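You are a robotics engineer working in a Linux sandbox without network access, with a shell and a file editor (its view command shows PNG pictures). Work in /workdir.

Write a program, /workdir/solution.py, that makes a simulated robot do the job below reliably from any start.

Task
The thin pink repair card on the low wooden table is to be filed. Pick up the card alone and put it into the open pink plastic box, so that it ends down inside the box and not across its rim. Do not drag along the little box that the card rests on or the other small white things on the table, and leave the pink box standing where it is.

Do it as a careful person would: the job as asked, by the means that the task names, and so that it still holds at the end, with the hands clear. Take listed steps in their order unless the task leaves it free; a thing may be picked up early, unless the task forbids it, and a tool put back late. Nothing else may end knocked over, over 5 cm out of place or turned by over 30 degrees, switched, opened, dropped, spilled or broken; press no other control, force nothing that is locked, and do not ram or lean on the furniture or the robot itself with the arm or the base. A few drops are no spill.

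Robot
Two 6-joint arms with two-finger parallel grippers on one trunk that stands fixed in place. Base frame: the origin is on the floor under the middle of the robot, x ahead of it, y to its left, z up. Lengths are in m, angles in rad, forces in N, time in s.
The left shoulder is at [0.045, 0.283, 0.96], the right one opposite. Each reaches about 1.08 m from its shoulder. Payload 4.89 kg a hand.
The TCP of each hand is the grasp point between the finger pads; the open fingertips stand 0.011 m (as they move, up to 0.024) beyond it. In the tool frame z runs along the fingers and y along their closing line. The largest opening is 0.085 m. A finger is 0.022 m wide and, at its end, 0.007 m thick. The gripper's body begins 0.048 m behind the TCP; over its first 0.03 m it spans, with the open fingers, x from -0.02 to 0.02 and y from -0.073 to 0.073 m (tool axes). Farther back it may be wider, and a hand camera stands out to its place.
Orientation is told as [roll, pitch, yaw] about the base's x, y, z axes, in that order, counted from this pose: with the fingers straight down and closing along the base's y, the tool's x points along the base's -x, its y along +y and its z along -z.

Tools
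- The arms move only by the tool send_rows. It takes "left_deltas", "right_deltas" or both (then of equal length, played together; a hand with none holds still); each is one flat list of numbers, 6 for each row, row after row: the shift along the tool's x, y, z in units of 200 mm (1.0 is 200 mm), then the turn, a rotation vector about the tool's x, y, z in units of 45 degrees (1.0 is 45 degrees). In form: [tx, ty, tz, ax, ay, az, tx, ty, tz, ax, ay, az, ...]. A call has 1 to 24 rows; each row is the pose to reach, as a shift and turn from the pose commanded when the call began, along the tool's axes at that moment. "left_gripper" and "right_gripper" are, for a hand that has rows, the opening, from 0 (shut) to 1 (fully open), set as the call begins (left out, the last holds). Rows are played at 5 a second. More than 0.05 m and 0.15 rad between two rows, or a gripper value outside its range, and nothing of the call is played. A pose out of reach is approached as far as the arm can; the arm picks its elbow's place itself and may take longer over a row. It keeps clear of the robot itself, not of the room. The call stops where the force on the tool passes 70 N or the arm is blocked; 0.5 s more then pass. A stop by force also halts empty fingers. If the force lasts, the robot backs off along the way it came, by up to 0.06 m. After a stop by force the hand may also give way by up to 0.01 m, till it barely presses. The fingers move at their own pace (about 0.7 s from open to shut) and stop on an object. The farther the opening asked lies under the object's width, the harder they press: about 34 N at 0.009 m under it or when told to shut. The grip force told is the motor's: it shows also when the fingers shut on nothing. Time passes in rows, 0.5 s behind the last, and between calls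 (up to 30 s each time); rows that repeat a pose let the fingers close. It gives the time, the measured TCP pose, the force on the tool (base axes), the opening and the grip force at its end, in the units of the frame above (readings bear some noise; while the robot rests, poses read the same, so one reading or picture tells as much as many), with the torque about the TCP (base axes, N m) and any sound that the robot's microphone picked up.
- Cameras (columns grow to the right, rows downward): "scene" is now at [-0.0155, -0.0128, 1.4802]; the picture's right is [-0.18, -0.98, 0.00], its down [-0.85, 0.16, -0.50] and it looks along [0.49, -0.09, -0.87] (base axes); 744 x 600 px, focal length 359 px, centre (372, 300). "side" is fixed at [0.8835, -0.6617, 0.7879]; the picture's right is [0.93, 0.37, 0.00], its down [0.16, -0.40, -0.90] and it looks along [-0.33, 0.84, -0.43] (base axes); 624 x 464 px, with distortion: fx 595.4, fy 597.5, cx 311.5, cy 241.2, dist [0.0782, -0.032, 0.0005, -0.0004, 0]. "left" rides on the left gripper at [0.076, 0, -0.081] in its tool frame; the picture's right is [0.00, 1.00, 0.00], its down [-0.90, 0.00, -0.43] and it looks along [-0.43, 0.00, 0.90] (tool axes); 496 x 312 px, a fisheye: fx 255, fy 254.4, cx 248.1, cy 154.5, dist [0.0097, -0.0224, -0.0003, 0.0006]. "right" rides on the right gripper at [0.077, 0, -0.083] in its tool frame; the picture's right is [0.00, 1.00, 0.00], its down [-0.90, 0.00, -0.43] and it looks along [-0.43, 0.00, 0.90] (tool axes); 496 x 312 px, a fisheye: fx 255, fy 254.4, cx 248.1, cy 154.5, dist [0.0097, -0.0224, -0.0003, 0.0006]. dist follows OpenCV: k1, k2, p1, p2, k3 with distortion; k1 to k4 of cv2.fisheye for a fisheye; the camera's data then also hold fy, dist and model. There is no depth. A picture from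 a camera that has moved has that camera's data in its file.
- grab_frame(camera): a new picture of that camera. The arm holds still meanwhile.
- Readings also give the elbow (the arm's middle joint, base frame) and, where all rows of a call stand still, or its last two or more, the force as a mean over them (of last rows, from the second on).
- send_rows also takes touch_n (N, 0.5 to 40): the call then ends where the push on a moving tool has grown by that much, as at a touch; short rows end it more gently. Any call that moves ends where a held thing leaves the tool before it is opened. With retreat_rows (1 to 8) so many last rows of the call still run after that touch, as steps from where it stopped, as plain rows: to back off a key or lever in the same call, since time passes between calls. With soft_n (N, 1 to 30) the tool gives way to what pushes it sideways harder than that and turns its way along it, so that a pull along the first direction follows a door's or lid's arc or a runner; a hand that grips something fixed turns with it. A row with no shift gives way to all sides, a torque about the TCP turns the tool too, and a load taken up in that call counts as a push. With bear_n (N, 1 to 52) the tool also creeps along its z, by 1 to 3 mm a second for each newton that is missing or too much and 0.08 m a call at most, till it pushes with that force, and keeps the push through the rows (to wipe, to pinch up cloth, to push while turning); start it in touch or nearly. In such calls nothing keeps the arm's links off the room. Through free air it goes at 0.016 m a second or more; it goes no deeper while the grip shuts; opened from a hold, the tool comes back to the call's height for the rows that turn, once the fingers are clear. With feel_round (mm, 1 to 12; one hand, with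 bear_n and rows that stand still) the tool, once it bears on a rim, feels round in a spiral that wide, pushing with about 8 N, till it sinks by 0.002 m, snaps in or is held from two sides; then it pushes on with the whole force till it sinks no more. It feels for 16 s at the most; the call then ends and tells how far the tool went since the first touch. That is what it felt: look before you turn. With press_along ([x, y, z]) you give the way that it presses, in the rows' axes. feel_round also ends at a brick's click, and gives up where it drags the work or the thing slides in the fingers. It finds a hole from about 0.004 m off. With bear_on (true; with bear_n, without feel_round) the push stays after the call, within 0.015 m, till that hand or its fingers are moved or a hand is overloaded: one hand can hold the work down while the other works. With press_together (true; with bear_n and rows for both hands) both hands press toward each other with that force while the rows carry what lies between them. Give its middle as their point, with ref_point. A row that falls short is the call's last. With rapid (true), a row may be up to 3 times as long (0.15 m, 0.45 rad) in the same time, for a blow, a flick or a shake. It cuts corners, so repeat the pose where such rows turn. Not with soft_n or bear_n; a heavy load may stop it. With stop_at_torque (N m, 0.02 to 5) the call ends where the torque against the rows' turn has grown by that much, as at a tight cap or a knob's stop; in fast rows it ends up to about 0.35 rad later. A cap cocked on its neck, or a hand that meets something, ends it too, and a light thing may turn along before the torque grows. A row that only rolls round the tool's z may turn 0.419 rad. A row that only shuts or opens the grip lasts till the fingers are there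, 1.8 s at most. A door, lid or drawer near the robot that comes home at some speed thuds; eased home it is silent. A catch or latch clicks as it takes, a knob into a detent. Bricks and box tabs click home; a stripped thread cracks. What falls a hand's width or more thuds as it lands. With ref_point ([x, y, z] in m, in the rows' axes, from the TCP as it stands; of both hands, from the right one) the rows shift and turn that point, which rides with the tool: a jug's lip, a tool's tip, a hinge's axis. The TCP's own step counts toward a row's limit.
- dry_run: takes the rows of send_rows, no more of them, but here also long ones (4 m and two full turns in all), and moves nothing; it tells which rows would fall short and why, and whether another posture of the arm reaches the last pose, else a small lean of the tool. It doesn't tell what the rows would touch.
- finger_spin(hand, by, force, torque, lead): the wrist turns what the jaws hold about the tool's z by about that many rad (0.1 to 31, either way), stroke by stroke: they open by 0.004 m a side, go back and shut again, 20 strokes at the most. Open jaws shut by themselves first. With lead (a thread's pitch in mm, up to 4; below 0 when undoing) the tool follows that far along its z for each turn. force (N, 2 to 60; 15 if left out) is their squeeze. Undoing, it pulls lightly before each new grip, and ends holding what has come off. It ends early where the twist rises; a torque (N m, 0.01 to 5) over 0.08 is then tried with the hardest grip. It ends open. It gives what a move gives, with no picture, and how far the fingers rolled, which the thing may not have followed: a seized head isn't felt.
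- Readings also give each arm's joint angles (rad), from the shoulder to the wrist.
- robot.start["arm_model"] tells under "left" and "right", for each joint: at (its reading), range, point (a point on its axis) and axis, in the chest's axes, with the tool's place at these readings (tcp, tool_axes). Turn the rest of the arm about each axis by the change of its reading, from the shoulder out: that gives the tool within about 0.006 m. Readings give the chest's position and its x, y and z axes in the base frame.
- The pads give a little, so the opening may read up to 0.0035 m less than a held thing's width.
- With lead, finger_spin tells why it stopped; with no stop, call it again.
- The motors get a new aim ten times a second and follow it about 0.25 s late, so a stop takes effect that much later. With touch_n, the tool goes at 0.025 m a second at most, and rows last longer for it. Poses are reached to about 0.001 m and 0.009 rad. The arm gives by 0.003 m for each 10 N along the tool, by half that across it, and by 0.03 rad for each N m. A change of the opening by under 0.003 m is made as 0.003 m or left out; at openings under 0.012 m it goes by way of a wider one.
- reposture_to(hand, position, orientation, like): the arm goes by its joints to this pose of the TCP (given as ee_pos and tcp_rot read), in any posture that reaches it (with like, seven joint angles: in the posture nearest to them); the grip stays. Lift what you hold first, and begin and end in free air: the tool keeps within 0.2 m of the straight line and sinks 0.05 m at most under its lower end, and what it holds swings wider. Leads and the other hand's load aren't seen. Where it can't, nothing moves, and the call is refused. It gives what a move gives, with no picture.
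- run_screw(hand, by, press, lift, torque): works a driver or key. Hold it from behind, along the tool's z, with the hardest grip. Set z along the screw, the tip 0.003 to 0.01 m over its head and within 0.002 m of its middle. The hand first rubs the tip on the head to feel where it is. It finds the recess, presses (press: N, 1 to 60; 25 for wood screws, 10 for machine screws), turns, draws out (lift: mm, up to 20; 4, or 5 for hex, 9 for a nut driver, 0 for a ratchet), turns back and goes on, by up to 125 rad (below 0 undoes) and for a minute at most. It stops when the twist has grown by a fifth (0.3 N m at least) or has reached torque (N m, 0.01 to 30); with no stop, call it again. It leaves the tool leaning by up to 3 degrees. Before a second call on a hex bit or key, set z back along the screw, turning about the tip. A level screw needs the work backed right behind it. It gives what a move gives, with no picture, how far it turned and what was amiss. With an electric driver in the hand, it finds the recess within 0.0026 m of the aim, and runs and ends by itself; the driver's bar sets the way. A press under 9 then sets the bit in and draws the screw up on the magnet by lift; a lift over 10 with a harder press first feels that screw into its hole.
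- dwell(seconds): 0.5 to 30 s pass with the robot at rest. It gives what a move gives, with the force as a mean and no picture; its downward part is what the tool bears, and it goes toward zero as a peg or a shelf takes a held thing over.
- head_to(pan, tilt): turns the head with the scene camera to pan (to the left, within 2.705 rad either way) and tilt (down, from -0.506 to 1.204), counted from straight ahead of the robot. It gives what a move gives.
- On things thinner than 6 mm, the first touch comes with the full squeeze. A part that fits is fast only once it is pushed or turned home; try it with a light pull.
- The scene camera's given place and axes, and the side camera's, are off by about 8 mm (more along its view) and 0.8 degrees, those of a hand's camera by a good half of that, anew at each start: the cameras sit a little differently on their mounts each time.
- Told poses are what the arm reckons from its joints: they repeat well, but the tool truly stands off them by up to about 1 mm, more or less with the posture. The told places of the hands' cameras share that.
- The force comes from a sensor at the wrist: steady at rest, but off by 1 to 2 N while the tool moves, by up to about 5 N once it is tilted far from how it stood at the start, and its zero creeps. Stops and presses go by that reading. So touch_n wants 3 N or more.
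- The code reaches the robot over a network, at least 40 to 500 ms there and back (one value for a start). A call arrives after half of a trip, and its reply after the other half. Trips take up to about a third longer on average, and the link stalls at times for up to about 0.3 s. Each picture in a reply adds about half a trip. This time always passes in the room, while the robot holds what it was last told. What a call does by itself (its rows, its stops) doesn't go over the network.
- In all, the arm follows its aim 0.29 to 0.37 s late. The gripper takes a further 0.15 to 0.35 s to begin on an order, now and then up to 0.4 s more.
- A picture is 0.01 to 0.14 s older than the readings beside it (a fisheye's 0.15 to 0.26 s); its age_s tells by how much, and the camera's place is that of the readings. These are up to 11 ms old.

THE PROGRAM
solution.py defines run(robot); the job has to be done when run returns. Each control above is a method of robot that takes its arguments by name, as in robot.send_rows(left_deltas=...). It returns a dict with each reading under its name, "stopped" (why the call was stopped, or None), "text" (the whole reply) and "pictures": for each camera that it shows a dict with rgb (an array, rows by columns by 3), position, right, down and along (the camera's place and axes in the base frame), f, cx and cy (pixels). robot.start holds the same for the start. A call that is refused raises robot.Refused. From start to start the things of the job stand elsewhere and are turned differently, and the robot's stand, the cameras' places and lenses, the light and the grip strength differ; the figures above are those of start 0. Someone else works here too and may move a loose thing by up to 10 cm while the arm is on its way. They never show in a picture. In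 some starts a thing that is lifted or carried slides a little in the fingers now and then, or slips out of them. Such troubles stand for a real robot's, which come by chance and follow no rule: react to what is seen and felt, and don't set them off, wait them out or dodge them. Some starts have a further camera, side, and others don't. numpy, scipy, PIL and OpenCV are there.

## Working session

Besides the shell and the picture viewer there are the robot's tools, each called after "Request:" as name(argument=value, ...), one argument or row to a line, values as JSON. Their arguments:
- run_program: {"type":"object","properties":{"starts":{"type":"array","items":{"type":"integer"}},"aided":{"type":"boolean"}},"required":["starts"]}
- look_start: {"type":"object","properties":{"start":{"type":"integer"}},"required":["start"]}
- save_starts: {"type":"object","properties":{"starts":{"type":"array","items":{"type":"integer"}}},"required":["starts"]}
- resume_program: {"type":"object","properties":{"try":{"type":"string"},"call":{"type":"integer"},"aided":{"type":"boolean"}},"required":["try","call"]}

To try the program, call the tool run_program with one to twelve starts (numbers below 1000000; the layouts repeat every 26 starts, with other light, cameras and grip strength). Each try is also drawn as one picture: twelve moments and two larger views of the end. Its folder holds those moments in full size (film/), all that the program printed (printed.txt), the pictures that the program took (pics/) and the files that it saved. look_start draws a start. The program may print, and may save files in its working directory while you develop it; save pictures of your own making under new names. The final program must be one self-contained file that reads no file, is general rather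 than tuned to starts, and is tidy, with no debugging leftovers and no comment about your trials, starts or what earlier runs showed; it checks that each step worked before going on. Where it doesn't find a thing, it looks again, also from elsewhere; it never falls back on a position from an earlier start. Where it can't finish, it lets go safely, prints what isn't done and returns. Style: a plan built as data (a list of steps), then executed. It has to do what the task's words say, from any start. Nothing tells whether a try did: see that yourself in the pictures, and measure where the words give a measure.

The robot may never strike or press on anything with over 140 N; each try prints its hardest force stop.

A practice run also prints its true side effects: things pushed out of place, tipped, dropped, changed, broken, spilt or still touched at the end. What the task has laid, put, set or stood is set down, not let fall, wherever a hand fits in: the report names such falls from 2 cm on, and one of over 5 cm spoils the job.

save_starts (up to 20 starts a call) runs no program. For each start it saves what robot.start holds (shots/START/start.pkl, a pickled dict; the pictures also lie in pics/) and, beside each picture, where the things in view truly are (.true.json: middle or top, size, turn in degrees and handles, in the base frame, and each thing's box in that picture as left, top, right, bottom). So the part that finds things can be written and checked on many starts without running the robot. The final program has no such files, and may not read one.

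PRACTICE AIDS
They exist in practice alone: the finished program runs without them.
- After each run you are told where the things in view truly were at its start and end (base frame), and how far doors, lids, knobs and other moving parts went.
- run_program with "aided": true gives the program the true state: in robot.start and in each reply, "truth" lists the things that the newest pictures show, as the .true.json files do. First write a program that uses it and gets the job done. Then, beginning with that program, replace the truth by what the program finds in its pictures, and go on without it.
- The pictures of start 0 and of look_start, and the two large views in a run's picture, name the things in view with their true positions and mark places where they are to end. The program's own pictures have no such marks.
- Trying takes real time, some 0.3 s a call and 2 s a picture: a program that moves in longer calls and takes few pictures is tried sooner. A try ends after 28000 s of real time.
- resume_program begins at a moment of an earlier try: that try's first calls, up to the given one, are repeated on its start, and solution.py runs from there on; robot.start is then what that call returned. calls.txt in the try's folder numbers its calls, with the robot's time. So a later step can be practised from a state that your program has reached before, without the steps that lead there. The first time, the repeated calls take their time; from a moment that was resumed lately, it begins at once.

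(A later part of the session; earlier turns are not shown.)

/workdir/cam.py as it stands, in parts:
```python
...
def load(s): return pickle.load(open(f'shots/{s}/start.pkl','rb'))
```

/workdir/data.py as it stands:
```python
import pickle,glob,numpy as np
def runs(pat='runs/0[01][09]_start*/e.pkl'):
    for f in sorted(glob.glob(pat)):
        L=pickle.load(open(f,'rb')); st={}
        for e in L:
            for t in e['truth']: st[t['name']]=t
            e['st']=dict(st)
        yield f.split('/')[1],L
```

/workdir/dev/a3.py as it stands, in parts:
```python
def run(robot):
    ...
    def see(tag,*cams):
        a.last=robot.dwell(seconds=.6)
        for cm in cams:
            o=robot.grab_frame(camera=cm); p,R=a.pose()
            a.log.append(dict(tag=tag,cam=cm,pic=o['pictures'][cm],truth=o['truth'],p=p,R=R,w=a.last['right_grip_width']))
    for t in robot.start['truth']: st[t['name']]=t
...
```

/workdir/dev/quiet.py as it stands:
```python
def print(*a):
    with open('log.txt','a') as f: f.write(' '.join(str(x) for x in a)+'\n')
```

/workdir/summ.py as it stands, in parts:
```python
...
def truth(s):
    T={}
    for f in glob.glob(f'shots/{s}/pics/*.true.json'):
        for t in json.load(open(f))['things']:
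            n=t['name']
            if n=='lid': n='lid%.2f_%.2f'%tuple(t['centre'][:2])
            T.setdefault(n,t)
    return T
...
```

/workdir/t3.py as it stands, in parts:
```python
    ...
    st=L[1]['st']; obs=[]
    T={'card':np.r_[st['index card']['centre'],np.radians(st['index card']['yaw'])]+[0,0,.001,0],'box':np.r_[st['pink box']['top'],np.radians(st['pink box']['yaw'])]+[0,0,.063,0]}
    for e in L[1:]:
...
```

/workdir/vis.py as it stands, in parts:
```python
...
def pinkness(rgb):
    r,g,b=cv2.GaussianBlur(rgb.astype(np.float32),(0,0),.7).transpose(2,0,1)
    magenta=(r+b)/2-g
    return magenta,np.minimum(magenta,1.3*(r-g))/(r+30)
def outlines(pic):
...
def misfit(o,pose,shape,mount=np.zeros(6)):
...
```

```bash
cd /workdir && cat > t4.py <<'EOF'
from data import *; from vis import *; from cam import *; from summ import truth
np.set_printoptions(precision=1,suppress=True,linewidth=200)
S={'card':(.0637,.0382,.001),'box':(.0832,.067,5.7)}
def guess(o):
    d=o['rays']@o['M'].T; P=d[:,:2]/-d[:,2:]
    (x,y),(w,h),a=cv2.minAreaRect(P.astype(np.float32)); a=np.radians(a+(90 if h>w else 0))
    H=2*np.sqrt(S[o['kind']][0]*S[o['kind']][1]/(w*h))
    p=np.r_[o['o']+H*np.array([x,y,-1]),a]
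    s=least_squares(lambda p:misfit(o,p,S[o['kind']]),p,loss='cauchy',f_scale=.7,x_scale=[.01,.01,.01,.1])
    return s.x,np.mean(abs(s.fun)<1),np.median(abs(s.fun))
for s in range(26):
    T=truth(s); G={'card':np.array(T['index card']['centre']),'box':np.array(T['pink box']['top'])+[0,0,.062]}
    out=''
    for cam,pic in load(s)['pictures'].items():
        for o in outlines(pic):
            p,f,m=guess(o); e=(p[:3]-G[o['kind']])*1e3
            if np.linalg.norm(e)>25 or cam=='scene': out+=' %s:%s%s in%.2f z%.2f|'%(cam[:2],o['kind'][0],str(e.round().astype(int)).replace('  ',' ') if np.linalg.norm(e)<150 else '[far]',f,p[2])
    print(s,out)
rows=[]
for name,L in list(runs())[::2]:
    c=L[-1]['pic']; m,t=pinkness(c['rgb']); sl=np.s_[30:230,130:370]
    rows.append(np.vstack([c['rgb'][sl][:,:,::-1],cv2.applyColorMap(np.clip((t[sl]+.05)/.42*255,0,255).astype(np.uint8),cv2.COLORMAP_TURBO)]))
cv2.imwrite('o.png',np.hstack(rows))
EOF
python t4.py
```

```text
0  sc:b[-1 7 -2] in1.00 z0.36| sc:c[-10  7 17] in1.00 z0.35| ri:c[far] in0.57 z-0.25| ri:c[far] in0.59 z-0.20| ri:c[far] in0.60 z0.23| le:b[ -10 -116 -74] in0.33 z0.29| le:c[far] in0.54 z0.26|
1  sc:b[-2 -1 -3] in1.00 z0.36| sc:c[-11 -3 13] in1.00 z0.34| sc:c[far] in1.00 z0.68| ri:c[far] in0.56 z-0.26| ri:c[far] in0.57 z-0.20| ri:b[ 13 59 -38] in0.54 z0.33| si:c[far] in0.55 z0.41| si:c[ 19 -24 15] in0.90 z0.34| si:b[far] in0.35 z0.45|
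2  sc:b[7 8 5] in1.00 z0.37| sc:c[ 4 7 12] in1.00 z0.34| ri:c[far] in0.57 z-0.22| ri:c[far] in0.59 z-0.22| le:c[far] in0.58 z-1.69| si:b[far] in0.47 z0.51|
3  sc:b[ 7 14 2] in1.00 z0.37| sc:c[-1 12 15] in1.00 z0.35| sc:c[far] in1.00 z1.38| si:c[far] in0.68 z0.30| si:b[ 30 -14 10] in0.18 z0.38|
4  sc:b[-10 11 24] in0.97 z0.39| sc:c[-16  9 34] in1.00 z0.36| ri:c[far] in0.56 z-0.24| ri:c[far] in0.61 z-0.23| le:c[far] in0.57 z-0.78| le:b[ 20 -39 -80] in0.44 z0.29| si:c[far] in0.80 z0.56| si:b[ 29 -42 40] in0.38 z0.41|
5  sc:b[-10 -1 14] in1.00 z0.38| sc:c[-14 -4 23] in1.00 z0.35| ri:b[far] in0.46 z0.27| ri:b[far] in0.38 z0.02| le:b[-49 -41 -1] in0.56 z0.36| si:c[far] in0.75 z0.32| si:b[far] in0.46 z0.46|
6  sc:b[ -4 -9 -12] in1.00 z0.35| sc:c[-13 -7  7] in1.00 z0.34| sc:c[far] in0.98 z0.68| ri:c[far] in0.57 z-0.23| ri:c[far] in0.57 z-0.23| ri:b[far] in0.30 z0.28| le:b[far] in0.50 z0.10| si:b[far] in0.45 z0.53|
7  sc:b[ 1 16 -8] in1.00 z0.36| sc:c[-10 13 10] in1.00 z0.34| sc:b[far] in0.56 z0.57| sc:c[far] in0.75 z1.00| ri:c[far] in0.56 z-0.21| ri:c[far] in0.59 z-0.21| le:b[-91 86 64] in0.59 z0.43| si:c[far] in0.65 z0.56| si:c[ 11 -17 18] in0.90 z0.35|
8  sc:b[ -3 -7 -22] in0.97 z0.34| sc:c[-11 -5 -7] in1.00 z0.32| sc:c[far] in1.00 z-2.06| le:b[far] in0.46 z0.29| le:b[ 91 79 -38] in0.34 z0.33| si:c[far] in0.61 z0.34| si:b[ 38 -56 28] in0.38 z0.39|
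9  sc:b[-13 -4 -8] in1.00 z0.36| sc:c[-27 -4 15] in1.00 z0.34| ri:c[far] in0.59 z-0.20| ri:c[far] in0.50 z-0.28| ri:b[ 61 84 -86] in0.61 z0.28| ri:b[far] in0.62 z0.27| le:c[far] in0.61 z-0.24| le:b[far] in0.47 z-0.04| si:b[far] in0.60 z0.09| si:c[ -50 -126  51] in0.49 z0.38| si:b[ 79 -71 45] in0.41 z0.41|
10  sc:b[ 0 -3 8] in0.97 z0.37| sc:c[-7 0 26] in1.00 z0.36| sc:c[far] in1.00 z0.69| le:b[-104 -10  34] in0.38 z0.40| si:c[far] in0.57 z0.41| si:b[far] in0.36 z0.45|
11  sc:b[-2 11 12] in0.99 z0.38| sc:c[-4 7 19] in1.00 z0.35| ri:c[far] in0.57 z-0.22| ri:c[far] in0.50 z-0.30| le:c[far] in0.61 z-0.24| le:b[far] in0.51 z0.19| le:c[far] in0.54 z0.36| si:b[far] in0.51 z0.52|
12  sc:b[-3 20 25] in1.00 z0.39| sc:c[-10 14 32] in1.00 z0.36| ri:c[far] in0.53 z-0.30| ri:c[far] in0.60 z-0.25| si:b[far] in0.31 z0.48|
13  sc:b[-11 -1  3] in0.97 z0.37| sc:c[-13 -1  8] in1.00 z0.34| sc:c[far] in0.89 z1.17| ri:c[far] in0.59 z-0.25| ri:b[ 68  76 -103] in0.56 z0.26| ri:b[far] in0.42 z0.27| si:b[far] in0.54 z0.45|
14  sc:b[10 13 8] in1.00 z0.37| sc:c[ 4 11 19] in1.00 z0.35| ri:c[far] in0.59 z-0.24| si:c[far] in0.66 z0.34| si:b[ 44 -71 50] in0.33 z0.42|
15  sc:b[-6 22 10] in1.00 z0.38| sc:c[-16 21 33] in1.00 z0.36| sc:c[far] in0.93 z1.34| ri:c[far] in0.56 z-0.29| le:b[-72 72 48] in0.30 z0.41| si:c[far] in0.72 z0.33| si:c[ 14 -18 11] in0.97 z0.34|
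16  sc:b[-13 -10  5] in1.00 z0.37| sc:c[-20 -13 15] in1.00 z0.34| le:c[far] in0.39 z0.51| le:b[far] in0.26 z0.54| si:b[far] in0.45 z0.45|
17  sc:b[10 20 -2] in1.00 z0.36| sc:c[-3 17 17] in1.00 z0.35| ri:c[far] in0.56 z-0.28| ri:c[far] in0.59 z-0.23| ri:b[far] in0.53 z0.15| ri:b[far] in0.69 z0.28| le:c[far] in0.65 z-0.69| le:b[far] in0.90 z-0.40| si:c[far] in0.66 z0.33|
18  sc:b[12 7 25] in1.00 z0.39| sc:c[10 6 31] in1.00 z0.36| ri:c[far] in0.51 z-0.31| ri:c[far] in0.60 z-0.24| si:c[far] in0.54 z0.40| si:b[far] in0.30 z0.44|
19  sc:b[-9 -1 -4] in1.00 z0.36| sc:c[-13 -1  8] in1.00 z0.34| sc:c[far] in1.00 z0.72| ri:c[far] in0.57 z-0.25| ri:c[far] in0.49 z-0.32| le:b[far] in0.40 z0.10| si:b[far] in0.30 z0.48|
20  sc:b[ 1 17 -10] in1.00 z0.36| sc:c[-8 12 9] in1.00 z0.34| ri:c[far] in0.59 z-0.23| ri:c[far] in0.56 z-0.27| le:c[far] in0.55 z-0.80| le:b[far] in0.36 z-0.41| si:c[far] in1.00 z0.31| si:b[ -2 -80 49] in0.36 z0.41|
21  sc:b[15 1 4] in1.00 z0.37| sc:c[10 -1 14] in1.00 z0.34| ri:c[far] in0.51 z-0.28| le:c[far] in0.55 z-1.11| le:b[101 62 -52] in0.41 z0.31| si:c[far] in0.93 z0.24| si:b[ 9 -68 33] in0.39 z0.40|
22  sc:b[12 6 6] in1.00 z0.37| sc:c[ 6 2 16] in1.00 z0.35| sc:c[far] in0.72 z0.99| ri:c[far] in0.55 z-0.28| ri:b[110 23 -92] in0.57 z0.27| si:c[far] in0.65 z0.55|
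23  sc:b[12 -4 16] in1.00 z0.38| sc:c[ 9 -5 24] in1.00 z0.35| ri:c[far] in0.56 z-0.24| ri:c[far] in0.23 z-0.67| si:c[far] in0.75 z0.51|
24  sc:b[4 6 3] in1.00 z0.37| sc:c[-1 4 10] in1.00 z0.34| ri:c[far] in0.57 z-0.23| ri:c[far] in0.54 z-0.22| le:b[far] in0.35 z0.14| si:c[far] in0.54 z0.43|
25  sc:b[-9 2 0] in1.00 z0.37| sc:c[-16 -2 12] in1.00 z0.34| sc:c[far] in0.79 z0.62| ri:c[far] in0.56 z-0.22| ri:b[far] in0.39 z0.27| le:b[far] in0.38 z0.13| si:b[far] in0.33 z0.55|
```

View /workdir/o.png

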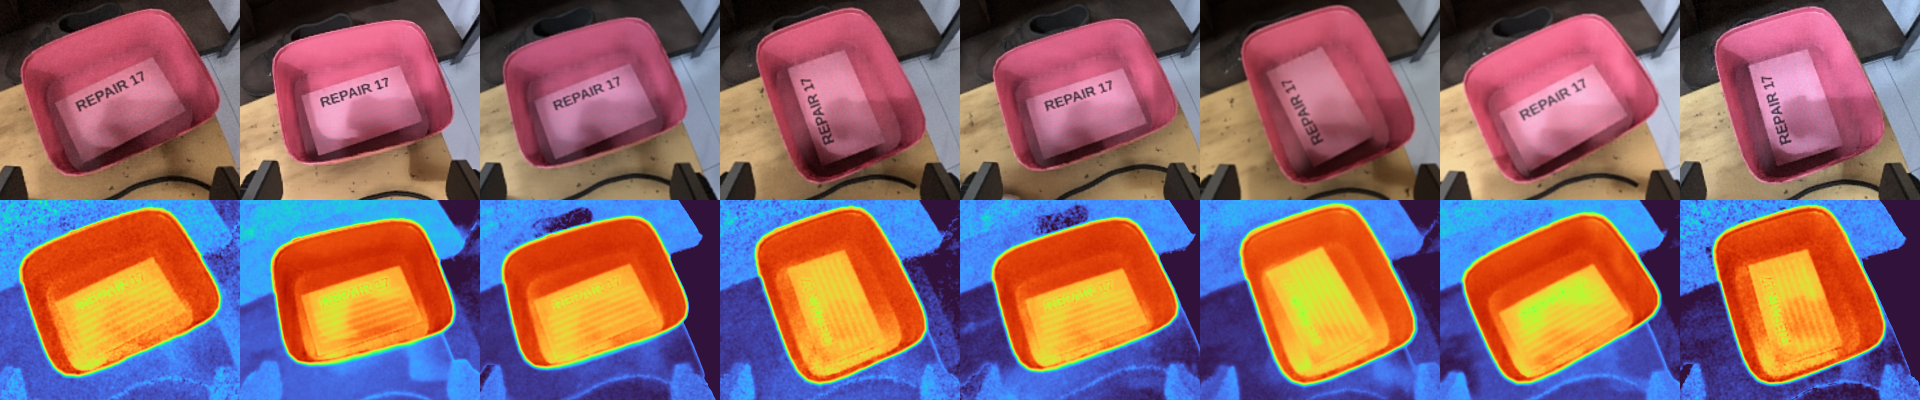

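Create /workdir/main.py:
```python
"""File the pink repair card in the open pink box, with the right arm.

The card overhangs the little box that it rests on. The hand comes in nearly level, slips one finger
under the free end, lifts that end and pinches the card by its faces. It then dips the far end down
to the floor of the pink box, opens and draws back. Where the box lies across the arm's way, the
card is first turned on its rest, so that it can be taken by a corner.

Lengths are in m and angles in degrees. A place is [x, y, z, heading] in the base frame; a pose is
a 4 x 4 matrix.
"""
from collections import namedtuple

import cv2
import numpy as np
from scipy.ndimage import gaussian_filter1d, map_coordinates
from scipy.optimize import least_squares
from scipy.spatial.transform import Rotation

# The things. Half sizes are along and across; the box's outline is a superellipse.
CARD_HALF = np.array([0.0637, 0.0382])
RIM_HALF = np.array([0.0832, 0.0670])
FLOOR_INSIDE, RIM_INSIDE = np.array([0.073, 0.058]), np.array([0.079, 0.063])
BOX_POWER, BOX_DEPTH, BOX_HEIGHT = 5.7, 0.062, 0.066
PINK_FROM, CARD_TONE, BOX_FROM = 0.115, 0.19, 0.255

# The right arm and its hand.
ARM_BASE = np.array([0.06, -0.42, 0.96])
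UPPER_ARM, FOREARM, WRIST_SIDE, WRIST_DROP, WRIST_TO_TCP = 0.425, 0.392, 0.134, 0.1, 0.242
SHOULDER_LIMIT = np.radians(112)
FINGERS_DOWN = np.diag([-1.0, 1.0, -1.0])
TIP, FULL_OPENING = 0.024, 0.085
HAND_PROFILE = [  # behind the fingertips, half width, half height of the shut hand
    (0.000, 0.011, 0.008), (0.008, 0.011, 0.013), (0.020, 0.011, 0.013), (0.030, 0.011, 0.014),
    (0.037, 0.018, 0.017), (0.041, 0.018, 0.024), (0.044, 0.018, 0.030), (0.052, 0.018, 0.037),
    (0.060, 0.018, 0.043), (0.070, 0.018, 0.052), (0.080, 0.018, 0.060), (0.100, 0.018, 0.061)]
HAND_CAMERA = [(0.09, -0.025, -0.06), (0.09, 0.025, -0.06), (0.1, -0.025, -0.1)]

# The way of working.
ATTEMPTS = 5
ENTRY_OPENING, RELEASE_OPENING = 0.022, 0.012
ROOM_FOR_FINGER = 0.022
TOUCH_N = 5
READY = [0.55, -0.22, 0.6], (35, 30, 90)
HEAD_GLANCES = [(0, 1.05), (0.5, 1.05), (-0.5, 1.05), (0, 0.7), (0.9, 0.8), (-0.9, 0.8)]
View = namedtuple("View", "things azimuth pitch roll distance")
BOX_VIEW = View(("box",), 25, 50, 90, 0.24)
SURVEY = [View(("card", "box"), 35, 45, 90, 0.33), BOX_VIEW, View(("card",), 75, 35, 90, 0.22),
          View(("card",), 45, 50, 90, 0.22), View(("card",), 28, 35, 0, 0.22)]
# hold: the fingertips' place on the card and the fingers' skew to it.
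# lie: how the card must be shifted and turned on its rest for the hand to get at that hold.
Grip = namedtuple("Grip", "hold lie")
STRAIGHT_GRIP = Grip(hold=(-0.045, 0.013, 10), lie=(0, 0, 0))
GRIPS = [STRAIGHT_GRIP, Grip(hold=(-0.043, 0.019, -18), lie=(0, 0, 0)),
         Grip(hold=(-0.0435, -0.0155, 40), lie=(-0.008, 0.006, -25))]

Step = namedtuple("Step", "what action args", defaults=[()])
Outline = namedtuple("Outline", "thing rays eye axes focal")


class Setback(Exception):
    """A step did not work; the hand is made safe and the job is planned anew."""


# ---------------------------------------------------------------- geometry

def frame(position, axes=np.eye(3)):
    """Pose or stack of poses from positions and rotation matrices."""
    position = np.asarray(position, float)
    pose = np.zeros(np.broadcast_shapes(position.shape[:-1], axes.shape[:-2]) + (4, 4))
    pose[..., :3, :3], pose[..., :3, 3], pose[..., 3, 3] = axes, position, 1
    return pose


def about(axis, angle):
    """Rotation or stack of rotations about an axis."""
    return Rotation.from_rotvec(np.radians(angle)[..., None] * axis).as_matrix()


X, Y, Z = np.eye(3)


def flat(x, y, z, heading):
    """Pose or stack of poses of something that lies level."""
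    return frame(np.stack(np.broadcast_arrays(x, y, z), -1), about(Z, heading))


def carry(poses, points):
    """Points given in the axes of a pose or stack of poses, in the outer frame."""
    return points @ np.swapaxes(poses[..., :3, :3], -1, -2) + poses[..., None, :3, 3]


def half_turn(angle):
    """The same line's direction, between -90 and 90."""
    return (angle + 90) % 180 - 90


def tool_axes(azimuth, pitch, roll=0):
    """Fingers along azimuth and down by pitch; roll 0 has one above the other, 90 the camera on top."""
    return about(Z, azimuth) @ about(Y, pitch) @ np.column_stack([Y, Z, X]) @ about(Z, roll)


def hand_on_card(hold, pitch=0, ahead=0, up=0):
    """Tool pose in the card's axes, with the fingertips shifted from a hold."""
    along, across, skew = np.asarray(hold, float).T
    return flat(along, across, 0, skew) @ frame([ahead, 0, up], tool_axes(0, pitch)) @ frame(-TIP * Z)


def solve_arm(poses):
    """Joint angles (rad) with the wrist turned forward, and the reach that is left over."""
    x, y, z, position = np.moveaxis(poses[..., :3, :], -1, 0)
    wrist = position - WRIST_TO_TCP * z - ARM_BASE
    pan = (np.arctan2(wrist[..., 1], wrist[..., 0])
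           - np.arcsin(WRIST_SIDE / np.hypot(wrist[..., 0], wrist[..., 1])))
    out, side, _ = np.moveaxis(about(Z, np.degrees(pan)), -1, 0)
    drop = np.cross(side, z)
    drop /= np.linalg.norm(drop, axis=-1, keepdims=True)
    end = wrist - WRIST_DROP * drop
    far, high = (end * out).sum(-1), end[..., 2]
    span, bearing = np.hypot(far, high), np.arctan2(far, high)
    elbow = np.arccos(np.clip((span**2 - UPPER_ARM**2 - FOREARM**2) / (2 * UPPER_ARM * FOREARM), -1, 1))
    shoulder = bearing - np.arctan2(FOREARM * np.sin(elbow), UPPER_ARM + FOREARM * np.cos(elbow))
    bend = shoulder + elbow + np.pi / 2 - np.arctan2((drop * out).sum(-1), drop[..., 2])
    joints = [pan, shoulder, 0 * pan, elbow, (bend + np.pi / 2) % (2 * np.pi) - np.pi / 2,
              -np.arccos((z * side).sum(-1)), np.arctan2((drop * y).sum(-1), -(drop * x).sum(-1))]
    from_low_elbow = np.hypot(far - UPPER_ARM * np.sin(SHOULDER_LIMIT), high - UPPER_ARM * np.cos(SHOULDER_LIMIT))
    spare = np.where(bearing > SHOULDER_LIMIT, FOREARM - from_low_elbow, UPPER_ARM + FOREARM - span)
    return np.stack(joints, -1), spare


def maximise(score, middle, spread, low=-np.inf, high=np.inf, samples=1200, rounds=14):
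    """Cross-entropy search; returns the best sample and its score."""
    random = np.random.default_rng(0)
    covariance = np.diag(np.square(spread))
    for _ in range(rounds):
        tried = np.clip(random.multivariate_normal(middle, covariance, samples), low, high)
        values = score(tried)
        best = tried[np.argsort(-values)[:samples // 15]]
        middle, covariance = best.mean(0), 1.5 * np.cov(best.T)
    return best[0], values.max()


# ---------------------------------------------------------------- the way into the box

def card_border(grow=0.0, count=5):
    """Points round the card's edge, in its own axes."""
    run = np.linspace(-1, 1, count)
    sides = np.array([p for t in run for p in ((t, 1), (t, -1), (1, t), (-1, t))], float)
    return np.c_[sides * (CARD_HALF + grow), np.zeros(len(sides))]


CARD_POINTS = np.unique(card_border(count=3), axis=0)
HAND_POINTS = np.array([(i * wide, j * (high + RELEASE_OPENING / 2), TIP - behind)
                        for behind, wide, high in HAND_PROFILE for i in (-1, 1) for j in (-1, 1)] + HAND_CAMERA)


def superellipse(points, half):
    """Signed distance of points from the box's outline, and the outward direction."""
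    scaled = np.abs(points) / half + 1e-9
    size = (scaled**BOX_POWER).sum(-1) ** (1 / BOX_POWER)
    slope = (scaled / size[..., None]) ** (BOX_POWER - 1) / half
    steep = np.linalg.norm(slope, axis=-1)
    return (size - 1) / steep, slope * np.sign(points) / steep[..., None]


def box_floor(box):
    return flat(*(box - [0, 0, BOX_DEPTH, 0]))


def room_in_box(points):
    """Least distance of each set of points from the walls, in the axes of the box's floor."""
    height = points[..., 2]
    half = FLOOR_INSIDE + np.clip(height / BOX_DEPTH, 0, 1)[..., None] * (RIM_INSIDE - FLOOR_INSIDE)
    return np.maximum(-superellipse(points[..., :2], half)[0], height - BOX_DEPTH).min(-1)


def leaning_card(leans):
    """Poses of the card as it leans in the box and as it then comes to lie, in the floor's axes.

    A lean holds the x, y and heading at which the card comes to lie, the direction in which it
    dips (from that heading), its tilt and the gap under its lowest corner.
    """
    x, y, heading, dip, tilt, gap = leans.T
    lying = flat(x, y, 0, heading)
    downhill = about(Z, heading + dip) @ X
    pivot = downhill * (carry(lying, CARD_POINTS) @ downhill[..., None]).max(-2)
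    tip_over = frame(pivot + gap[..., None] * Z, about(np.cross(Z, downhill), tilt)) @ frame(-pivot)
    return tip_over @ lying, lying


def plan_lean(hold, box):
    """The lean that leaves card and hand the most room within the arm's reach, and that room."""
    def room(leans):
        card, lying = leaning_card(leans)
        hand = card @ hand_on_card(hold)
        walls = np.minimum(0.012, [room_in_box(carry(card, CARD_POINTS)) - 0.003,
                                   room_in_box(carry(lying, CARD_POINTS)) + 0.004,
                                   room_in_box(carry(hand, HAND_POINTS)) + 0.002])
        too_far = np.maximum(0.001 - solve_arm(box_floor(box) @ hand)[1], 0)
        return walls.min(0) + 0.05 * walls.mean(0) - 3 * too_far

    def score(leans):
        _, _, _, dip, tilt, gap = leans.T
        return room(leans) - 4e-5 * tilt - 5e-5 * np.abs(dip) - 0.15 * gap

    lean, _ = maximise(score, [0, 0, 0, 0, 40, 0.006], [0.01, 0.01, 15, 30, 15, 0.005],
                       low=[-1, -1, -90, -90, 25, 0.003], high=[1, 1, 90, 90, 70, 0.012])
    return lean, room(lean)


# ---------------------------------------------------------------- seeing

def pinkness(picture):
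    """Magenta content of each pixel, plain and as a tone that does not depend on the light."""
    red, green, blue = cv2.GaussianBlur(picture["rgb"].astype(np.float32), (0, 0), 0.7).transpose(2, 0, 1)
    magenta = (red + blue) / 2 - green
    return magenta, np.minimum(magenta, 1.3 * (red - green)) / (red + 30)


def lens(picture):
    """OpenCV's module, camera matrix and distortion for a picture."""
    matrix = np.array([[picture["f"], 0, picture["cx"]],
                       [0, picture.get("fy", picture["f"]), picture["cy"]], [0, 0, 1]], float)
    module = cv2.fisheye if picture.get("model") == "fisheye" else cv2
    return module, matrix, np.array(picture.get("dist", [0] * 5), float)


def told_camera(picture):
    return np.array(picture["position"]), np.array([picture["right"], picture["down"], picture["along"]]).T


def true_camera(eye, axes, mount):
    """A camera's place and axes, put right by the shift and turn (rad) of its mount."""
    return eye + axes @ mount[:3], axes @ Rotation.from_rotvec(mount[3:]).as_matrix()


def edge_points(region, magenta, count=80):
    """Points round a region, each moved to where the magenta falls off most steeply."""
    contours = cv2.findContours(region.astype(np.uint8), cv2.RETR_EXTERNAL, cv2.CHAIN_APPROX_NONE)[0]
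    contour = max(contours, key=cv2.contourArea)
    line = gaussian_filter1d(contour[:, 0].astype(float), 1.5, axis=0, mode="wrap")
    normal = (np.roll(line, -2, 0) - np.roll(line, 2, 0))[:, ::-1] * [1, -1]
    normal *= np.sign(cv2.contourArea(contour, True)) / (np.linalg.norm(normal, axis=1, keepdims=True) + 1e-9)
    chosen = np.linspace(0, len(line), count, endpoint=False).astype(int)
    line, normal = line[chosen], normal[chosen]
    offsets = np.linspace(-4, 4, 33)
    across = line[:, None] + offsets[:, None] * normal[:, None]
    fall = -np.gradient(map_coordinates(magenta, [across[..., 1], across[..., 0]], order=1), axis=1)
    weight = np.maximum(fall - fall.max(1, keepdims=True) / 2, 0) + 1e-9
    points = line + normal * (weight @ offsets / weight.sum(1))[:, None]
    return points[((points > 4) & (points < np.array(region.shape[::-1]) - 5)).all(1)]


def outlines(picture):
    """Outlines of the pink patches: pale ones may be the card, strong ones the box's rim."""
    magenta, tone = pinkness(picture)
    pink = cv2.morphologyEx((tone > PINK_FROM).astype(np.uint8), cv2.MORPH_OPEN, np.ones((3, 3)))
    _, labels, stats, _ = cv2.connectedComponentsWithStats(pink)
    module, matrix, distortion = lens(picture)
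    found = []
    for label in np.flatnonzero(stats[1:, cv2.CC_STAT_AREA] > 120) + 1:
        region = labels == label
        level = np.percentile(tone[region], 80)
        thing = "box" if level > BOX_FROM else "card"
        points = edge_points(region & (tone > 0.75 * level) if thing == "box" else region, magenta)
        if level > PINK_FROM + 0.02 and len(points) > 30:
            plane = module.undistortPoints(points[:, None], matrix, distortion)[:, 0]
            found.append(Outline(thing, np.c_[plane, np.ones(len(plane))], *told_camera(picture), picture["f"]))
    return found


def misfit(outline, place, mount):
    """How far, in pixels, each point of an outline lies outside the thing at a place."""
    eye, axes = true_camera(outline.eye, outline.axes, mount)
    own = about(Z, place[3])
    rays = outline.rays @ axes.T @ own / np.linalg.norm(outline.rays, axis=1, keepdims=True)
    eye, descent = (eye - place[:3]) @ own, np.maximum(-rays[:, 2], 0.02)
    distance = max(eye[2], 0.01) / descent
    points = eye[:2] + distance[:, None] * rays[:, :2]
    if outline.thing == "box":
        outside, outward = superellipse(points, RIM_HALF)
    else:
        beyond = np.abs(points) - CARD_HALF
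        outside, outward = beyond.max(1), np.eye(2)[beyond.argmax(1)]
    slant = np.hypot(1, (outward * rays[:, :2]).sum(1) / descent)
    return outside / slant / distance * outline.focal


def agreement(outline, place, mount):
    """Share of an outline that lies on the thing's edge."""
    return np.mean(np.abs(misfit(outline, place, mount)) < 1.2)


def adjust(seen, places, mount, place_spread=(0, 0, 0, 0), mount_spread=(0, 0)):
    """Fit places and a camera's mount to outlines; a spread says how far each figure may be off."""
    start = np.concatenate([mount, *places.values()])
    spread = np.r_[np.repeat(mount_spread, 3), np.tile(place_spread, len(places))]
    free = spread > 0

    def unpack(change):
        values = start.copy()
        values[free] += change * spread[free]
        return dict(zip(places, values[6:].reshape(-1, 4))), values[:6]

    def residuals(change, tolerance):
        fitted, camera = unpack(change)
        pixels = np.concatenate([misfit(outline, fitted[outline.thing], camera) for outline in seen])
        return np.r_[np.sign(pixels) * np.sqrt(np.log1p((pixels / tolerance) ** 2)) * tolerance / 2, change]

    change = np.zeros(free.sum())
    for tolerance in (4.0, 0.7):
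        change = least_squares(residuals, change, args=(tolerance,), max_nfev=40).x
    return unpack(change)


def rough_place(outline):
    """The place at which the thing would look as large as its outline."""
    rays = outline.rays @ outline.axes.T
    slopes = rays[:, :2] / np.maximum(-rays[:, 2:], 0.02)
    middle, (length, width), heading = cv2.minAreaRect(slopes.astype(np.float32))
    half = RIM_HALF if outline.thing == "box" else CARD_HALF
    depth = 2 * np.sqrt(half.prod() / max(length * width, 1e-6))
    return np.r_[outline.eye + depth * np.r_[middle, -1], heading + 90 * (width > length)]


def sightings(seen, thing, mount, expected=None, height_spread=0.3):
    """Each outline that has the thing's shape, with its place; the best fit comes first."""
    found = []
    for outline in (o for o in seen if o.thing == thing):
        guesses = [rough_place(outline)]
        if expected is not None:
            guesses = [expected, np.r_[guesses[0][:2], expected[2], guesses[0][3]]]
        for guess in guesses:
            place = adjust([outline], {thing: guess}, mount, (0.3, 0.3, height_spread, 90))[0][thing]
            share = agreement(outline, place, mount)
            if share > 0.6 and (expected is None or np.linalg.norm((place - expected)[:3]) < 0.16):
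                found.append((share, outline, place))
    return [entry[1:] for entry in sorted(found, key=lambda entry: -entry[0])]


def card_contrast(picture, mount, margin):
    """A function that rates poses by how much more card-coloured it is inside their edge than outside."""
    likeness = -np.abs(pinkness(picture)[1] - CARD_TONE)
    eye, axes = true_camera(*told_camera(picture), mount)
    module, matrix, distortion = lens(picture)

    def along_edge(poses, grow):
        points = (carry(poses, card_border(grow, 12)) - eye) @ axes
        pixels = module.projectPoints(points.reshape(-1, 1, 3), np.zeros(3), np.zeros(3), matrix, distortion)[0]
        return map_coordinates(likeness, pixels[:, 0, ::-1].T, order=1, mode="nearest").reshape(len(poses), -1)

    return lambda poses: (along_edge(poses, -margin) - along_edge(poses, margin)).mean(1)


# ---------------------------------------------------------------- the arm

class Arm:
    """The right arm, moved to poses in the base frame."""

    def __init__(self, robot):
        self.robot, self.reading = robot, robot.start

    @property
    def pose(self):
        axes = Rotation.from_euler("xyz", self.reading["right_tcp_rot"]).as_matrix() @ FINGERS_DOWN
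        return frame(self.reading["right_ee_pos"], axes)

    @property
    def opening(self):
        return self.reading["right_grip_width"]

    def way_to(self, goal):
        """Shift and turn (rad) to a pose, in the tool's axes."""
        change = np.linalg.inv(self.pose) @ goal
        return change[:3, 3], Rotation.from_matrix(change[:3, :3]).as_rotvec()

    def go(self, goal, speed=0.2, within=0.005, opening=None, settle=False, **options):
        """Move in a straight line, and make sure of getting there."""
        if opening is not None:
            options["right_gripper"] = opening / FULL_OPENING
        for _ in range(3):
            shift, turn = self.way_to(goal)
            count = int(max(np.linalg.norm(shift) / (speed / 5), np.linalg.norm(turn) / 0.13)) + 1
            shares = np.minimum(np.arange(1, count + 1 + 3 * settle) / count, 1)
            rows = np.outer(shares[:24], np.r_[shift / 0.2, turn / (np.pi / 4)])
            self.reading = self.robot.send_rows(right_deltas=rows.ravel().tolist(), **options)
            shift, turn = self.way_to(goal)
            there = np.linalg.norm(shift) + 0.1 * np.linalg.norm(turn) < within
            if there and len(shares) <= 24 or self.reading["stopped"]:
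                break
        if not there:
            raise Setback(self.reading["stopped"] or "the hand did not get where it should")

    def set_opening(self, opening):
        self.reading = self.robot.send_rows(right_deltas=[0.0] * 6, right_gripper=opening / FULL_OPENING)

    def get_ready(self):
        """Go beside the work, with the wrist turned forward so that the hand can be held level low down."""
        position, angles = READY
        goal = frame(position, tool_axes(*angles))
        if self.reading["right_joint angles"][5] > 0:
            orientation = Rotation.from_matrix(goal[:3, :3] @ FINGERS_DOWN).as_euler("xyz")
            self.reading = self.robot.reposture_to(hand="right", position=position, orientation=orientation.tolist(),
                                                   like=solve_arm(goal)[0].tolist())
        self.go(goal, within=0.02, opening=FULL_OPENING)


# ---------------------------------------------------------------- the job

class Job:
    """What is known of the things, and the steps that work on them."""

    def __init__(self, robot):
        self.robot, self.arm = robot, Arm(robot)
        self.lens_place = (np.linalg.inv(self.arm.pose) @ [*robot.start["pictures"]["right"]["position"], 1])[:3]
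        self.mounts = {"right": np.zeros(6), "scene": np.zeros(6)}
        self.places = {}
        self.home = None        # where the card lay before it was touched
        self.hold = None        # how the fingers are on the card, while they are
        self.lean = None
        self.way_out = []       # poses that lead from the present one to free air
        self.from_head = []
        self.filed = False

    # -- looking

    def picture(self, camera):
        return self.robot.grab_frame(camera=camera)["pictures"][camera]

    def look(self, view):
        """Aim the hand's camera at things, so that they show clear of the fingers."""
        axes = tool_axes(view.azimuth, view.pitch, view.roll)
        middle = np.mean([self.places[thing][:3] for thing in view.things], axis=0)
        eye = middle - view.distance * axes @ about(Y, -17) @ Z
        opening = FULL_OPENING if view.roll else ENTRY_OPENING
        self.arm.go(frame(eye - axes @ self.lens_place, axes), within=0.06, opening=opening, settle=True)
        return self.picture("right")

    def find_things(self):
        """Rough places from the head's camera: a box, and a card near it at about its height."""
        self.arm.get_ready()
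        self.places = {}
        for glance in [None] + HEAD_GLANCES:
            if glance:
                self.robot.head_to(pan=glance[0], tilt=glance[1])
                self.robot.dwell(seconds=0.5)
            seen = outlines(self.picture("scene"))
            boxes, cards = (sightings(seen, thing, self.mounts["scene"]) for thing in ("box", "card"))
            for rim, box in boxes:
                if not (0.1 < box[2] < 0.8 and np.linalg.norm(box[:2] - ARM_BASE[:2]) < 1.2):
                    continue
                self.places = {"box": box}
                near = [(edge, card) for edge, card in cards
                        if abs(card[2] - box[2]) < 0.12 and np.linalg.norm((card - box)[:2]) < 0.6]
                if near:
                    self.from_head, self.places["card"] = [rim, near[0][0]], near[0][1]
                    return
                if self.home is not None and self.card_in_box():
                    return
                self.arm.get_ready()
        raise Setback("the card is nowhere to be seen" if self.places else "the pink box is nowhere to be seen")

    def measure_things(self):
        """Exact places from several views; these also tell how the cameras sit on their mounts."""
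        seen = []
        for view in SURVEY:
            in_view = outlines(self.look(view))
            for thing in view.things:
                for outline, place in sightings(in_view, thing, self.mounts["right"], self.places[thing])[:1]:
                    seen.append(outline)
                    self.places[thing] = place
        things = [outline.thing for outline in seen]
        if things.count("card") < 3 or things.count("box") < 1:
            raise Setback("the hand's camera does not show the card and the box well enough")
        places, mount = adjust(seen, self.places, np.zeros(6), (0.1, 0.1, 0.1, 30), (0.003, 0.005))
        if min(np.median(np.abs(misfit(o, places[o.thing], mount))) < 2 for o in seen) == 0:
            raise Setback("something moved while it was measured")
        _, head_mount = adjust(self.from_head, places, np.zeros(6), mount_spread=(0.008, 0.012))
        if min(agreement(o, places[o.thing], head_mount) for o in self.from_head) < 0.6:
            raise Setback("something moved since it was found")
        places["box"][3] = half_turn(places["box"][3])
        places["card"][3] = 45 + half_turn(places["card"][3] - 45)
        self.places, self.mounts = places, {"right": mount, "scene": head_mount}
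        if self.home is None or np.linalg.norm((places["card"] - self.home)[:3]) > 0.03:
            self.home = places["card"].copy()
        if places["card"][2] - (places["box"][2] - BOX_HEIGHT) < ROOM_FOR_FINGER:
            raise Setback("there is no room for a finger under the card")

    def track(self, thing, camera):
        """Update a thing's place on its level from one picture; returns how far it was off."""
        old = self.places[thing]
        found = sightings(outlines(self.picture(camera)), thing, self.mounts[camera], old, height_spread=0)
        if not found:
            return None
        new = found[0][1]
        new[3] = old[3] + half_turn(new[3] - old[3])
        self.places[thing] = new
        return np.linalg.norm((new - old)[:2]) + CARD_HALF[0] * np.radians(abs(new[3] - old[3]))

    def card_in_box(self):
        """Look down into the box for the card's edge on its floor."""
        picture = self.look(BOX_VIEW)
        for _, box in sightings(outlines(picture), "box", self.mounts["right"], self.places["box"])[:1]:
            contrast = card_contrast(picture, self.mounts["right"], 0.003)
            _, best = maximise(lambda p: contrast(box_floor(box) @ flat(p[:, 0], p[:, 1], 0.002, p[:, 2])),
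                               [0, 0, 0], [0.008, 0.012, 10], [-0.02, -0.03, -30], [0.02, 0.03, 30], 600, 6)
            self.filed = best > 0.02
        return self.filed

    # -- on the card's rest

    def at_card(self, hold, stage):
        """Tool poses round the card as it lies on its rest."""
        pitch, ahead, up = {"viewing": (30, -0.06, 0.05), "above": (18, -0.05, 0.025), "before": (18, -0.038, -0.005),
                            "under": (18, 0.002, -0.005), "raised": (10, 0.002, 0.019),
                            "lifted": (10, 0.002, 0.08)}[stage]
        return flat(*self.places["card"]) @ hand_on_card(hold, pitch, ahead, up)

    def sight_card(self, hold):
        self.arm.go(self.at_card(hold, "viewing"), opening=ENTRY_OPENING, settle=True)
        moved = self.track("card", "right")
        if moved is None or moved > 0.02:
            raise Setback("the card is not where it was")

    def slip_under(self, hold):
        self.way_out = [self.at_card(hold, "above")]
        self.arm.go(self.at_card(hold, "above"))
        self.arm.go(self.at_card(hold, "before"))
        self.way_out.insert(0, self.at_card(hold, "before"))
        self.arm.go(self.at_card(hold, "under"), touch_n=TOUCH_N)

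    def pinch(self, hold):
        self.hold = hold
        self.arm.go(self.at_card(hold, "raised"), speed=0.035)
        self.arm.set_opening(0)
        self.check_pinch()

    def check_pinch(self):
        if self.arm.opening < 0.001:
            raise Setback("the card is not in the fingers")
        if self.arm.opening > 0.006:
            raise Setback("the fingers have not shut on the card alone")

    def swing_card(self, place):
        start = self.places["card"]
        for share in (1 / 3, 2 / 3, 1):
            self.places["card"] = start + share * (place - start)
            self.arm.go(self.at_card(self.hold, "raised"))
            self.check_pinch()

    def lay_on_rest(self):
        hold, self.hold = self.hold, None
        self.way_out = [self.at_card(hold, "before"), self.at_card(hold, "above")]
        self.arm.set_opening(ENTRY_OPENING)
        self.arm.go(self.at_card(hold, "under"), speed=0.035, within=0.01)
        self.withdraw()

    def withdraw(self):
        while self.way_out:
            self.arm.go(self.way_out.pop(0), speed=0.1, within=0.03)

    # -- into the box

    def lift_card(self):
        self.way_out = []
        self.arm.go(self.at_card(self.hold, "lifted"), speed=0.1)
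        self.check_pinch()

    def inspect_hold(self):
        """Show the card to the head's camera on the way, and note how it sits in the fingers."""
        position = self.arm.pose[:3, 3] + 0.3 * (self.places["box"] - self.places["card"])[:3] * [1, 1, 0]
        self.arm.go(frame(position, tool_axes(45, 10)), settle=True)
        self.check_pinch()
        contrast, tool = card_contrast(self.picture("scene"), self.mounts["scene"], 0.004), self.arm.pose
        hold, best = maximise(lambda holds: contrast(tool @ np.linalg.inv(hand_on_card(holds))),
                              self.hold, [0.005, 0.005, 8], samples=600, rounds=6)
        slid = np.abs(hold - self.hold) > [0.003, 0.003, 3]
        if best > 0.08 and slid.any():
            self.hold = hold

    def over_box(self, tilt=None, gap=None, back=0.0):
        """Tool pose for the planned lean, or for one with another tilt and gap that stays back from it."""
        lean = self.lean.copy()
        if tilt is not None:
            lean[4:] = tilt, gap
        shift = frame(-back * about(Z, lean[2] + lean[3]) @ X)
        return box_floor(self.places["box"]) @ shift @ leaning_card(lean)[0] @ hand_on_card(self.hold)

    def hover_over_box(self):
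        """Bring the card's far end over the opening, and follow the box if it stands elsewhere by now."""
        for _ in range(3):
            self.lean, room = plan_lean(self.hold, self.places["box"])
            if room < -0.003:
                raise Setback("card and hand do not fit into the box with this hold")
            self.arm.go(self.over_box(25, BOX_DEPTH + 0.02, 0.025), speed=0.15, settle=True)
            self.check_pinch()
            measured = self.places["box"]
            moved = self.track("box", "right")
            if moved is None:
                raise Setback("the box is not where it was")
            if moved < 0.005:
                self.places["box"] = measured
                return
        raise Setback("the box does not stay in one place")

    def lower_card(self):
        down = self.over_box()
        self.way_out = [down @ frame(-0.04 * Z), self.arm.pose]
        self.arm.go(self.way_out[0], speed=0.1)
        self.check_pinch()
        self.arm.go(down, within=0.012, touch_n=TOUCH_N)

    def release_card(self):
        self.hold = None
        self.arm.set_opening(RELEASE_OPENING)
        self.way_out = [frame(0.05 * Z) @ self.way_out[0]]
        self.arm.go(self.arm.pose @ frame(-0.038 * Z), speed=0.025, within=0.01)
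        self.withdraw()

    def confirm_filed(self):
        if not self.card_in_box():
            raise Setback("the card does not show on the floor of the box")

    # -- after a setback

    def make_safe(self):
        """Lay a card that is still held back on its rest, and take the hand up into free air."""
        if self.hold is not None:
            raised = self.at_card(self.hold, "raised")
            at_rest = np.linalg.norm(self.arm.way_to(raised)[0]) < 0.03
            if not at_rest and self.arm.opening > 0.001:
                self.withdraw()
                self.arm.go(self.at_card(self.hold, "lifted"), speed=0.15, within=0.02)
                self.arm.go(raised, within=0.03, touch_n=TOUCH_N)
                at_rest = True
            if at_rest:
                self.lay_on_rest()
        self.hold = None
        self.withdraw()
        self.arm.go(frame(max(0.5 - self.arm.pose[2, 3], 0) * Z) @ self.arm.pose, within=0.1)


# ---------------------------------------------------------------- the plan

def survey_plan(job):
    return [Step("find the card and the box", job.find_things),
            Step("measure where they are", job.measure_things)]


def pinch_plan(job, hold):
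    return [Step("look at the card from close by", job.sight_card, (hold,)),
            Step("slip a finger under its free end", job.slip_under, (hold,)),
            Step("raise that end and pinch it", job.pinch, (hold,))]


def filing_plan(job):
    """The steps for the grip that leaves the most room in the box as it stands."""
    grip = max(GRIPS, key=lambda g: plan_lean(g.hold, job.places["box"])[1] - 0.002 * any(g.lie))
    along, across, turn = grip.lie
    place = job.home + [*about(Z, job.home[3]) @ [along, across, 0], turn]
    plan = []
    if abs(place[3] - job.places["card"][3]) > 6:
        plan += pinch_plan(job, STRAIGHT_GRIP.hold)
        plan += [Step("turn the card just above its rest", job.swing_card, (place,)),
                 Step("lay it on its rest again", job.lay_on_rest)]
    return plan + pinch_plan(job, grip.hold) + [
        Step("lift the card", job.lift_card),
        Step("see how it sits in the fingers", job.inspect_hold),
        Step("bring it over the box", job.hover_over_box),
        Step("lower its far end to the floor of the box", job.lower_card),
        Step("let go and draw back", job.release_card),
        Step("see that it lies in the box", job.confirm_filed)]


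def run(robot):
    job = Job(robot)
    for _ in range(ATTEMPTS):
        try:
            for build in (survey_plan, filing_plan):
                for step in [] if job.filed else build(job):
                    if not job.filed:
                        step.action(*step.args)
            job.arm.get_ready()
            print("Done: the card lies in the pink box.")
            return
        except (Setback, robot.Refused) as trouble:
            print(f"Could not {step.what}: {trouble}")
            try:
                job.make_safe()
            except (Setback, robot.Refused) as trouble:
                print(f"Could not clear the hand: {trouble}")
    print("Not done: the card is not filed in the pink box.")
```

```text
New file created successfully at /workdir/main.py
```

```bash
cd /workdir && cat > t5.py <<'EOF'
import time
from main import *
from data import runs; from summ import truth; from cam import load
np.set_printoptions(precision=3,suppress=True,linewidth=200)
print(solve_arm(frame([.55,-.22,.6],tool_axes(35,30,90))))
seen=set()
for s in range(26):
    T=truth(s); b=np.r_[np.array(T['pink box']['top'])+[0,0,.062],half_turn(T['pink box']['yaw'])]
    if tuple(b.round(2)) in seen: continue
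    seen.add(tuple(b.round(2))); t=time.time()
    o=[plan_lean(g.hold,b) for g in GRIPS]; k=np.argmax([x[1]-.002*any(g.lie) for x,g in zip(o,GRIPS)])
    print(s,b,np.round([x[1]*1e3 for x in o],1),k,o[k][0],'%.1fs'%(time.time()-t))
for name,L in runs():
    out=[]
    for e in (L[0],L[-1]):
        k=L[1]['st']['pink box']; b=np.r_[np.array(k['top'])+[0,0,.062],half_turn(k['yaw'])]
        box=sightings(outlines(e['pic']),'box',np.zeros(6),b)[0][1]
        c=card_contrast(e['pic'],np.zeros(6),.003)
        out.append(maximise(lambda p: c(box_floor(box) @ flat(p[:, 0], p[:, 1], 0.002, p[:, 2])),[0, 0, 0], [0.008, 0.012, 10], [-0.02, -0.03, -30], [0.02, 0.03, 30], 600, 6)[1])
    print(name[9:],np.round(out,3),end='; ')
EOF
python t5.py
```

```text
(array([-0.175,  0.998, -0.   ,  2.129,  0.871, -0.911, -0.464]), array(0.361))
0 [ 0.832 -0.051  0.366 50.   ] [ 8.5  9.1 -0.1] 1 [-0.003 -0.    -0.008 -0.002 41.902  0.003] 0.4s
1 [  0.882  -0.101   0.366 -41.   ] [6.  1.  9.1] 2 [-0.003  0.    -0.008  0.001 46.717  0.003] 0.4s
2 [  0.873  -0.074   0.366 -51.   ] [ 3.7 -5.4  9.1] 2 [-0.003 -0.     0.001 -0.006 46.72   0.003] 0.4s
3 [  0.926  -0.098   0.366 -41.   ] [ 4.2 -5.5  9.1] 2 [-0.003  0.     0.001  0.002 46.437  0.003] 0.4s
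4 [ 0.907  0.026  0.366 46.   ] [ -0.8   5.6 -15.7] 1 [-0.005  0.001  3.229 23.531 42.016  0.012] 0.4s
5 [  0.936  -0.078   0.366 -41.   ] [ 3.1 -5.5  8.7] 2 [-0.004 -0.001  0.709 -4.092 46.325  0.003] 0.4s
6 [  0.882  -0.048   0.366 -37.   ] [5.4 0.8 9.1] 2 [-0.003 -0.     0.002  0.002 46.796  0.003] 0.4s
7 [ 0.913 -0.056  0.366 43.   ] [ 7.4  9.1 -8.7] 1 [-0.003  0.     0.001  0.014 40.241  0.005] 0.4s
8 [ 0.853 -0.067  0.366 45.   ] [ 8.7  9.1 -0.6] 1 [-0.003 -0.     0.001 -0.014 41.629  0.003] 0.4s
9 [  0.926  -0.103   0.366 -46.   ] [ 3.1 -5.4  9.1] 2 [-0.003 -0.     0.003 -0.006 46.764  0.003] 0.4s
10 [  0.886  -0.11    0.366 -47.   ] [4.7 0.  9.1] 2 [-0.003 -0.     0.002  0.001 46.661  0.003] 0.4s
11 [ 0.882 -0.027  0.366 52.   ] [ 7.1  9.1 -8.5] 1 [-0.003  0.     0.003  0.    41.957  0.003] 0.4s
12 [ 0.852 -0.005  0.366 48.   ] [ 8.8  9.1 -3.8] 1 [-0.003 -0.     0.002  0.001 41.989  0.003] 0.4s
13 [  0.88   -0.009   0.366 -46.   ] [ 2.2 -5.4  8.9] 2 [-0.004 -0.001  0.402 -2.082 47.408  0.003] 0.4s
14 [  0.831  -0.06    0.366 -45.   ] [5.4 1.1 9.1] 2 [-0.003  0.     0.003  0.005 46.773  0.003] 0.4s
15 [  0.907  -0.064   0.366 -39.   ] [ 4.2 -6.4  9.1] 2 [-0.003 -0.    -0.002 -0.009 46.639  0.003] 0.4s
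16 [ 0.907 -0.052  0.366 47.   ] [ 7.2  9.1 -9.9] 1 [-0.003 -0.    -0.003 -0.016 41.305  0.003] 0.4s
17 [  0.902  -0.06    0.366 -45.   ] [ 3.1 -5.4  9.1] 2 [-0.003  0.     0.006 -0.011 46.361  0.003] 0.4s
18 [  0.831   0.011   0.366 -45.   ] [ 3.5 -5.4  9.1] 2 [-0.003  0.    -0.004  0.013 46.543  0.003] 0.4s
19 [  0.866  -0.025   0.366 -45.   ] [ 3.5 -5.4  9.1] 2 [-0.003 -0.    -0.007  0.002 46.241  0.003] 0.4s
1 [0.05  0.057]; 18 [0.051 0.06 ]; 2 [0.049 0.057]; 4 [0.047 0.06 ]; Traceback (most recent call last):
  File "/workdir/t5.py", line 17, in <module>
    box=sightings(outlines(e['pic']),'box',np.zeros(6),b)[0][1]
        ~~~~~~~~~~~~~~~~~~~~~~~~~~~~~~~~~~~~~~~~~~~~~~~~~^^^
IndexError: list index out of range
```

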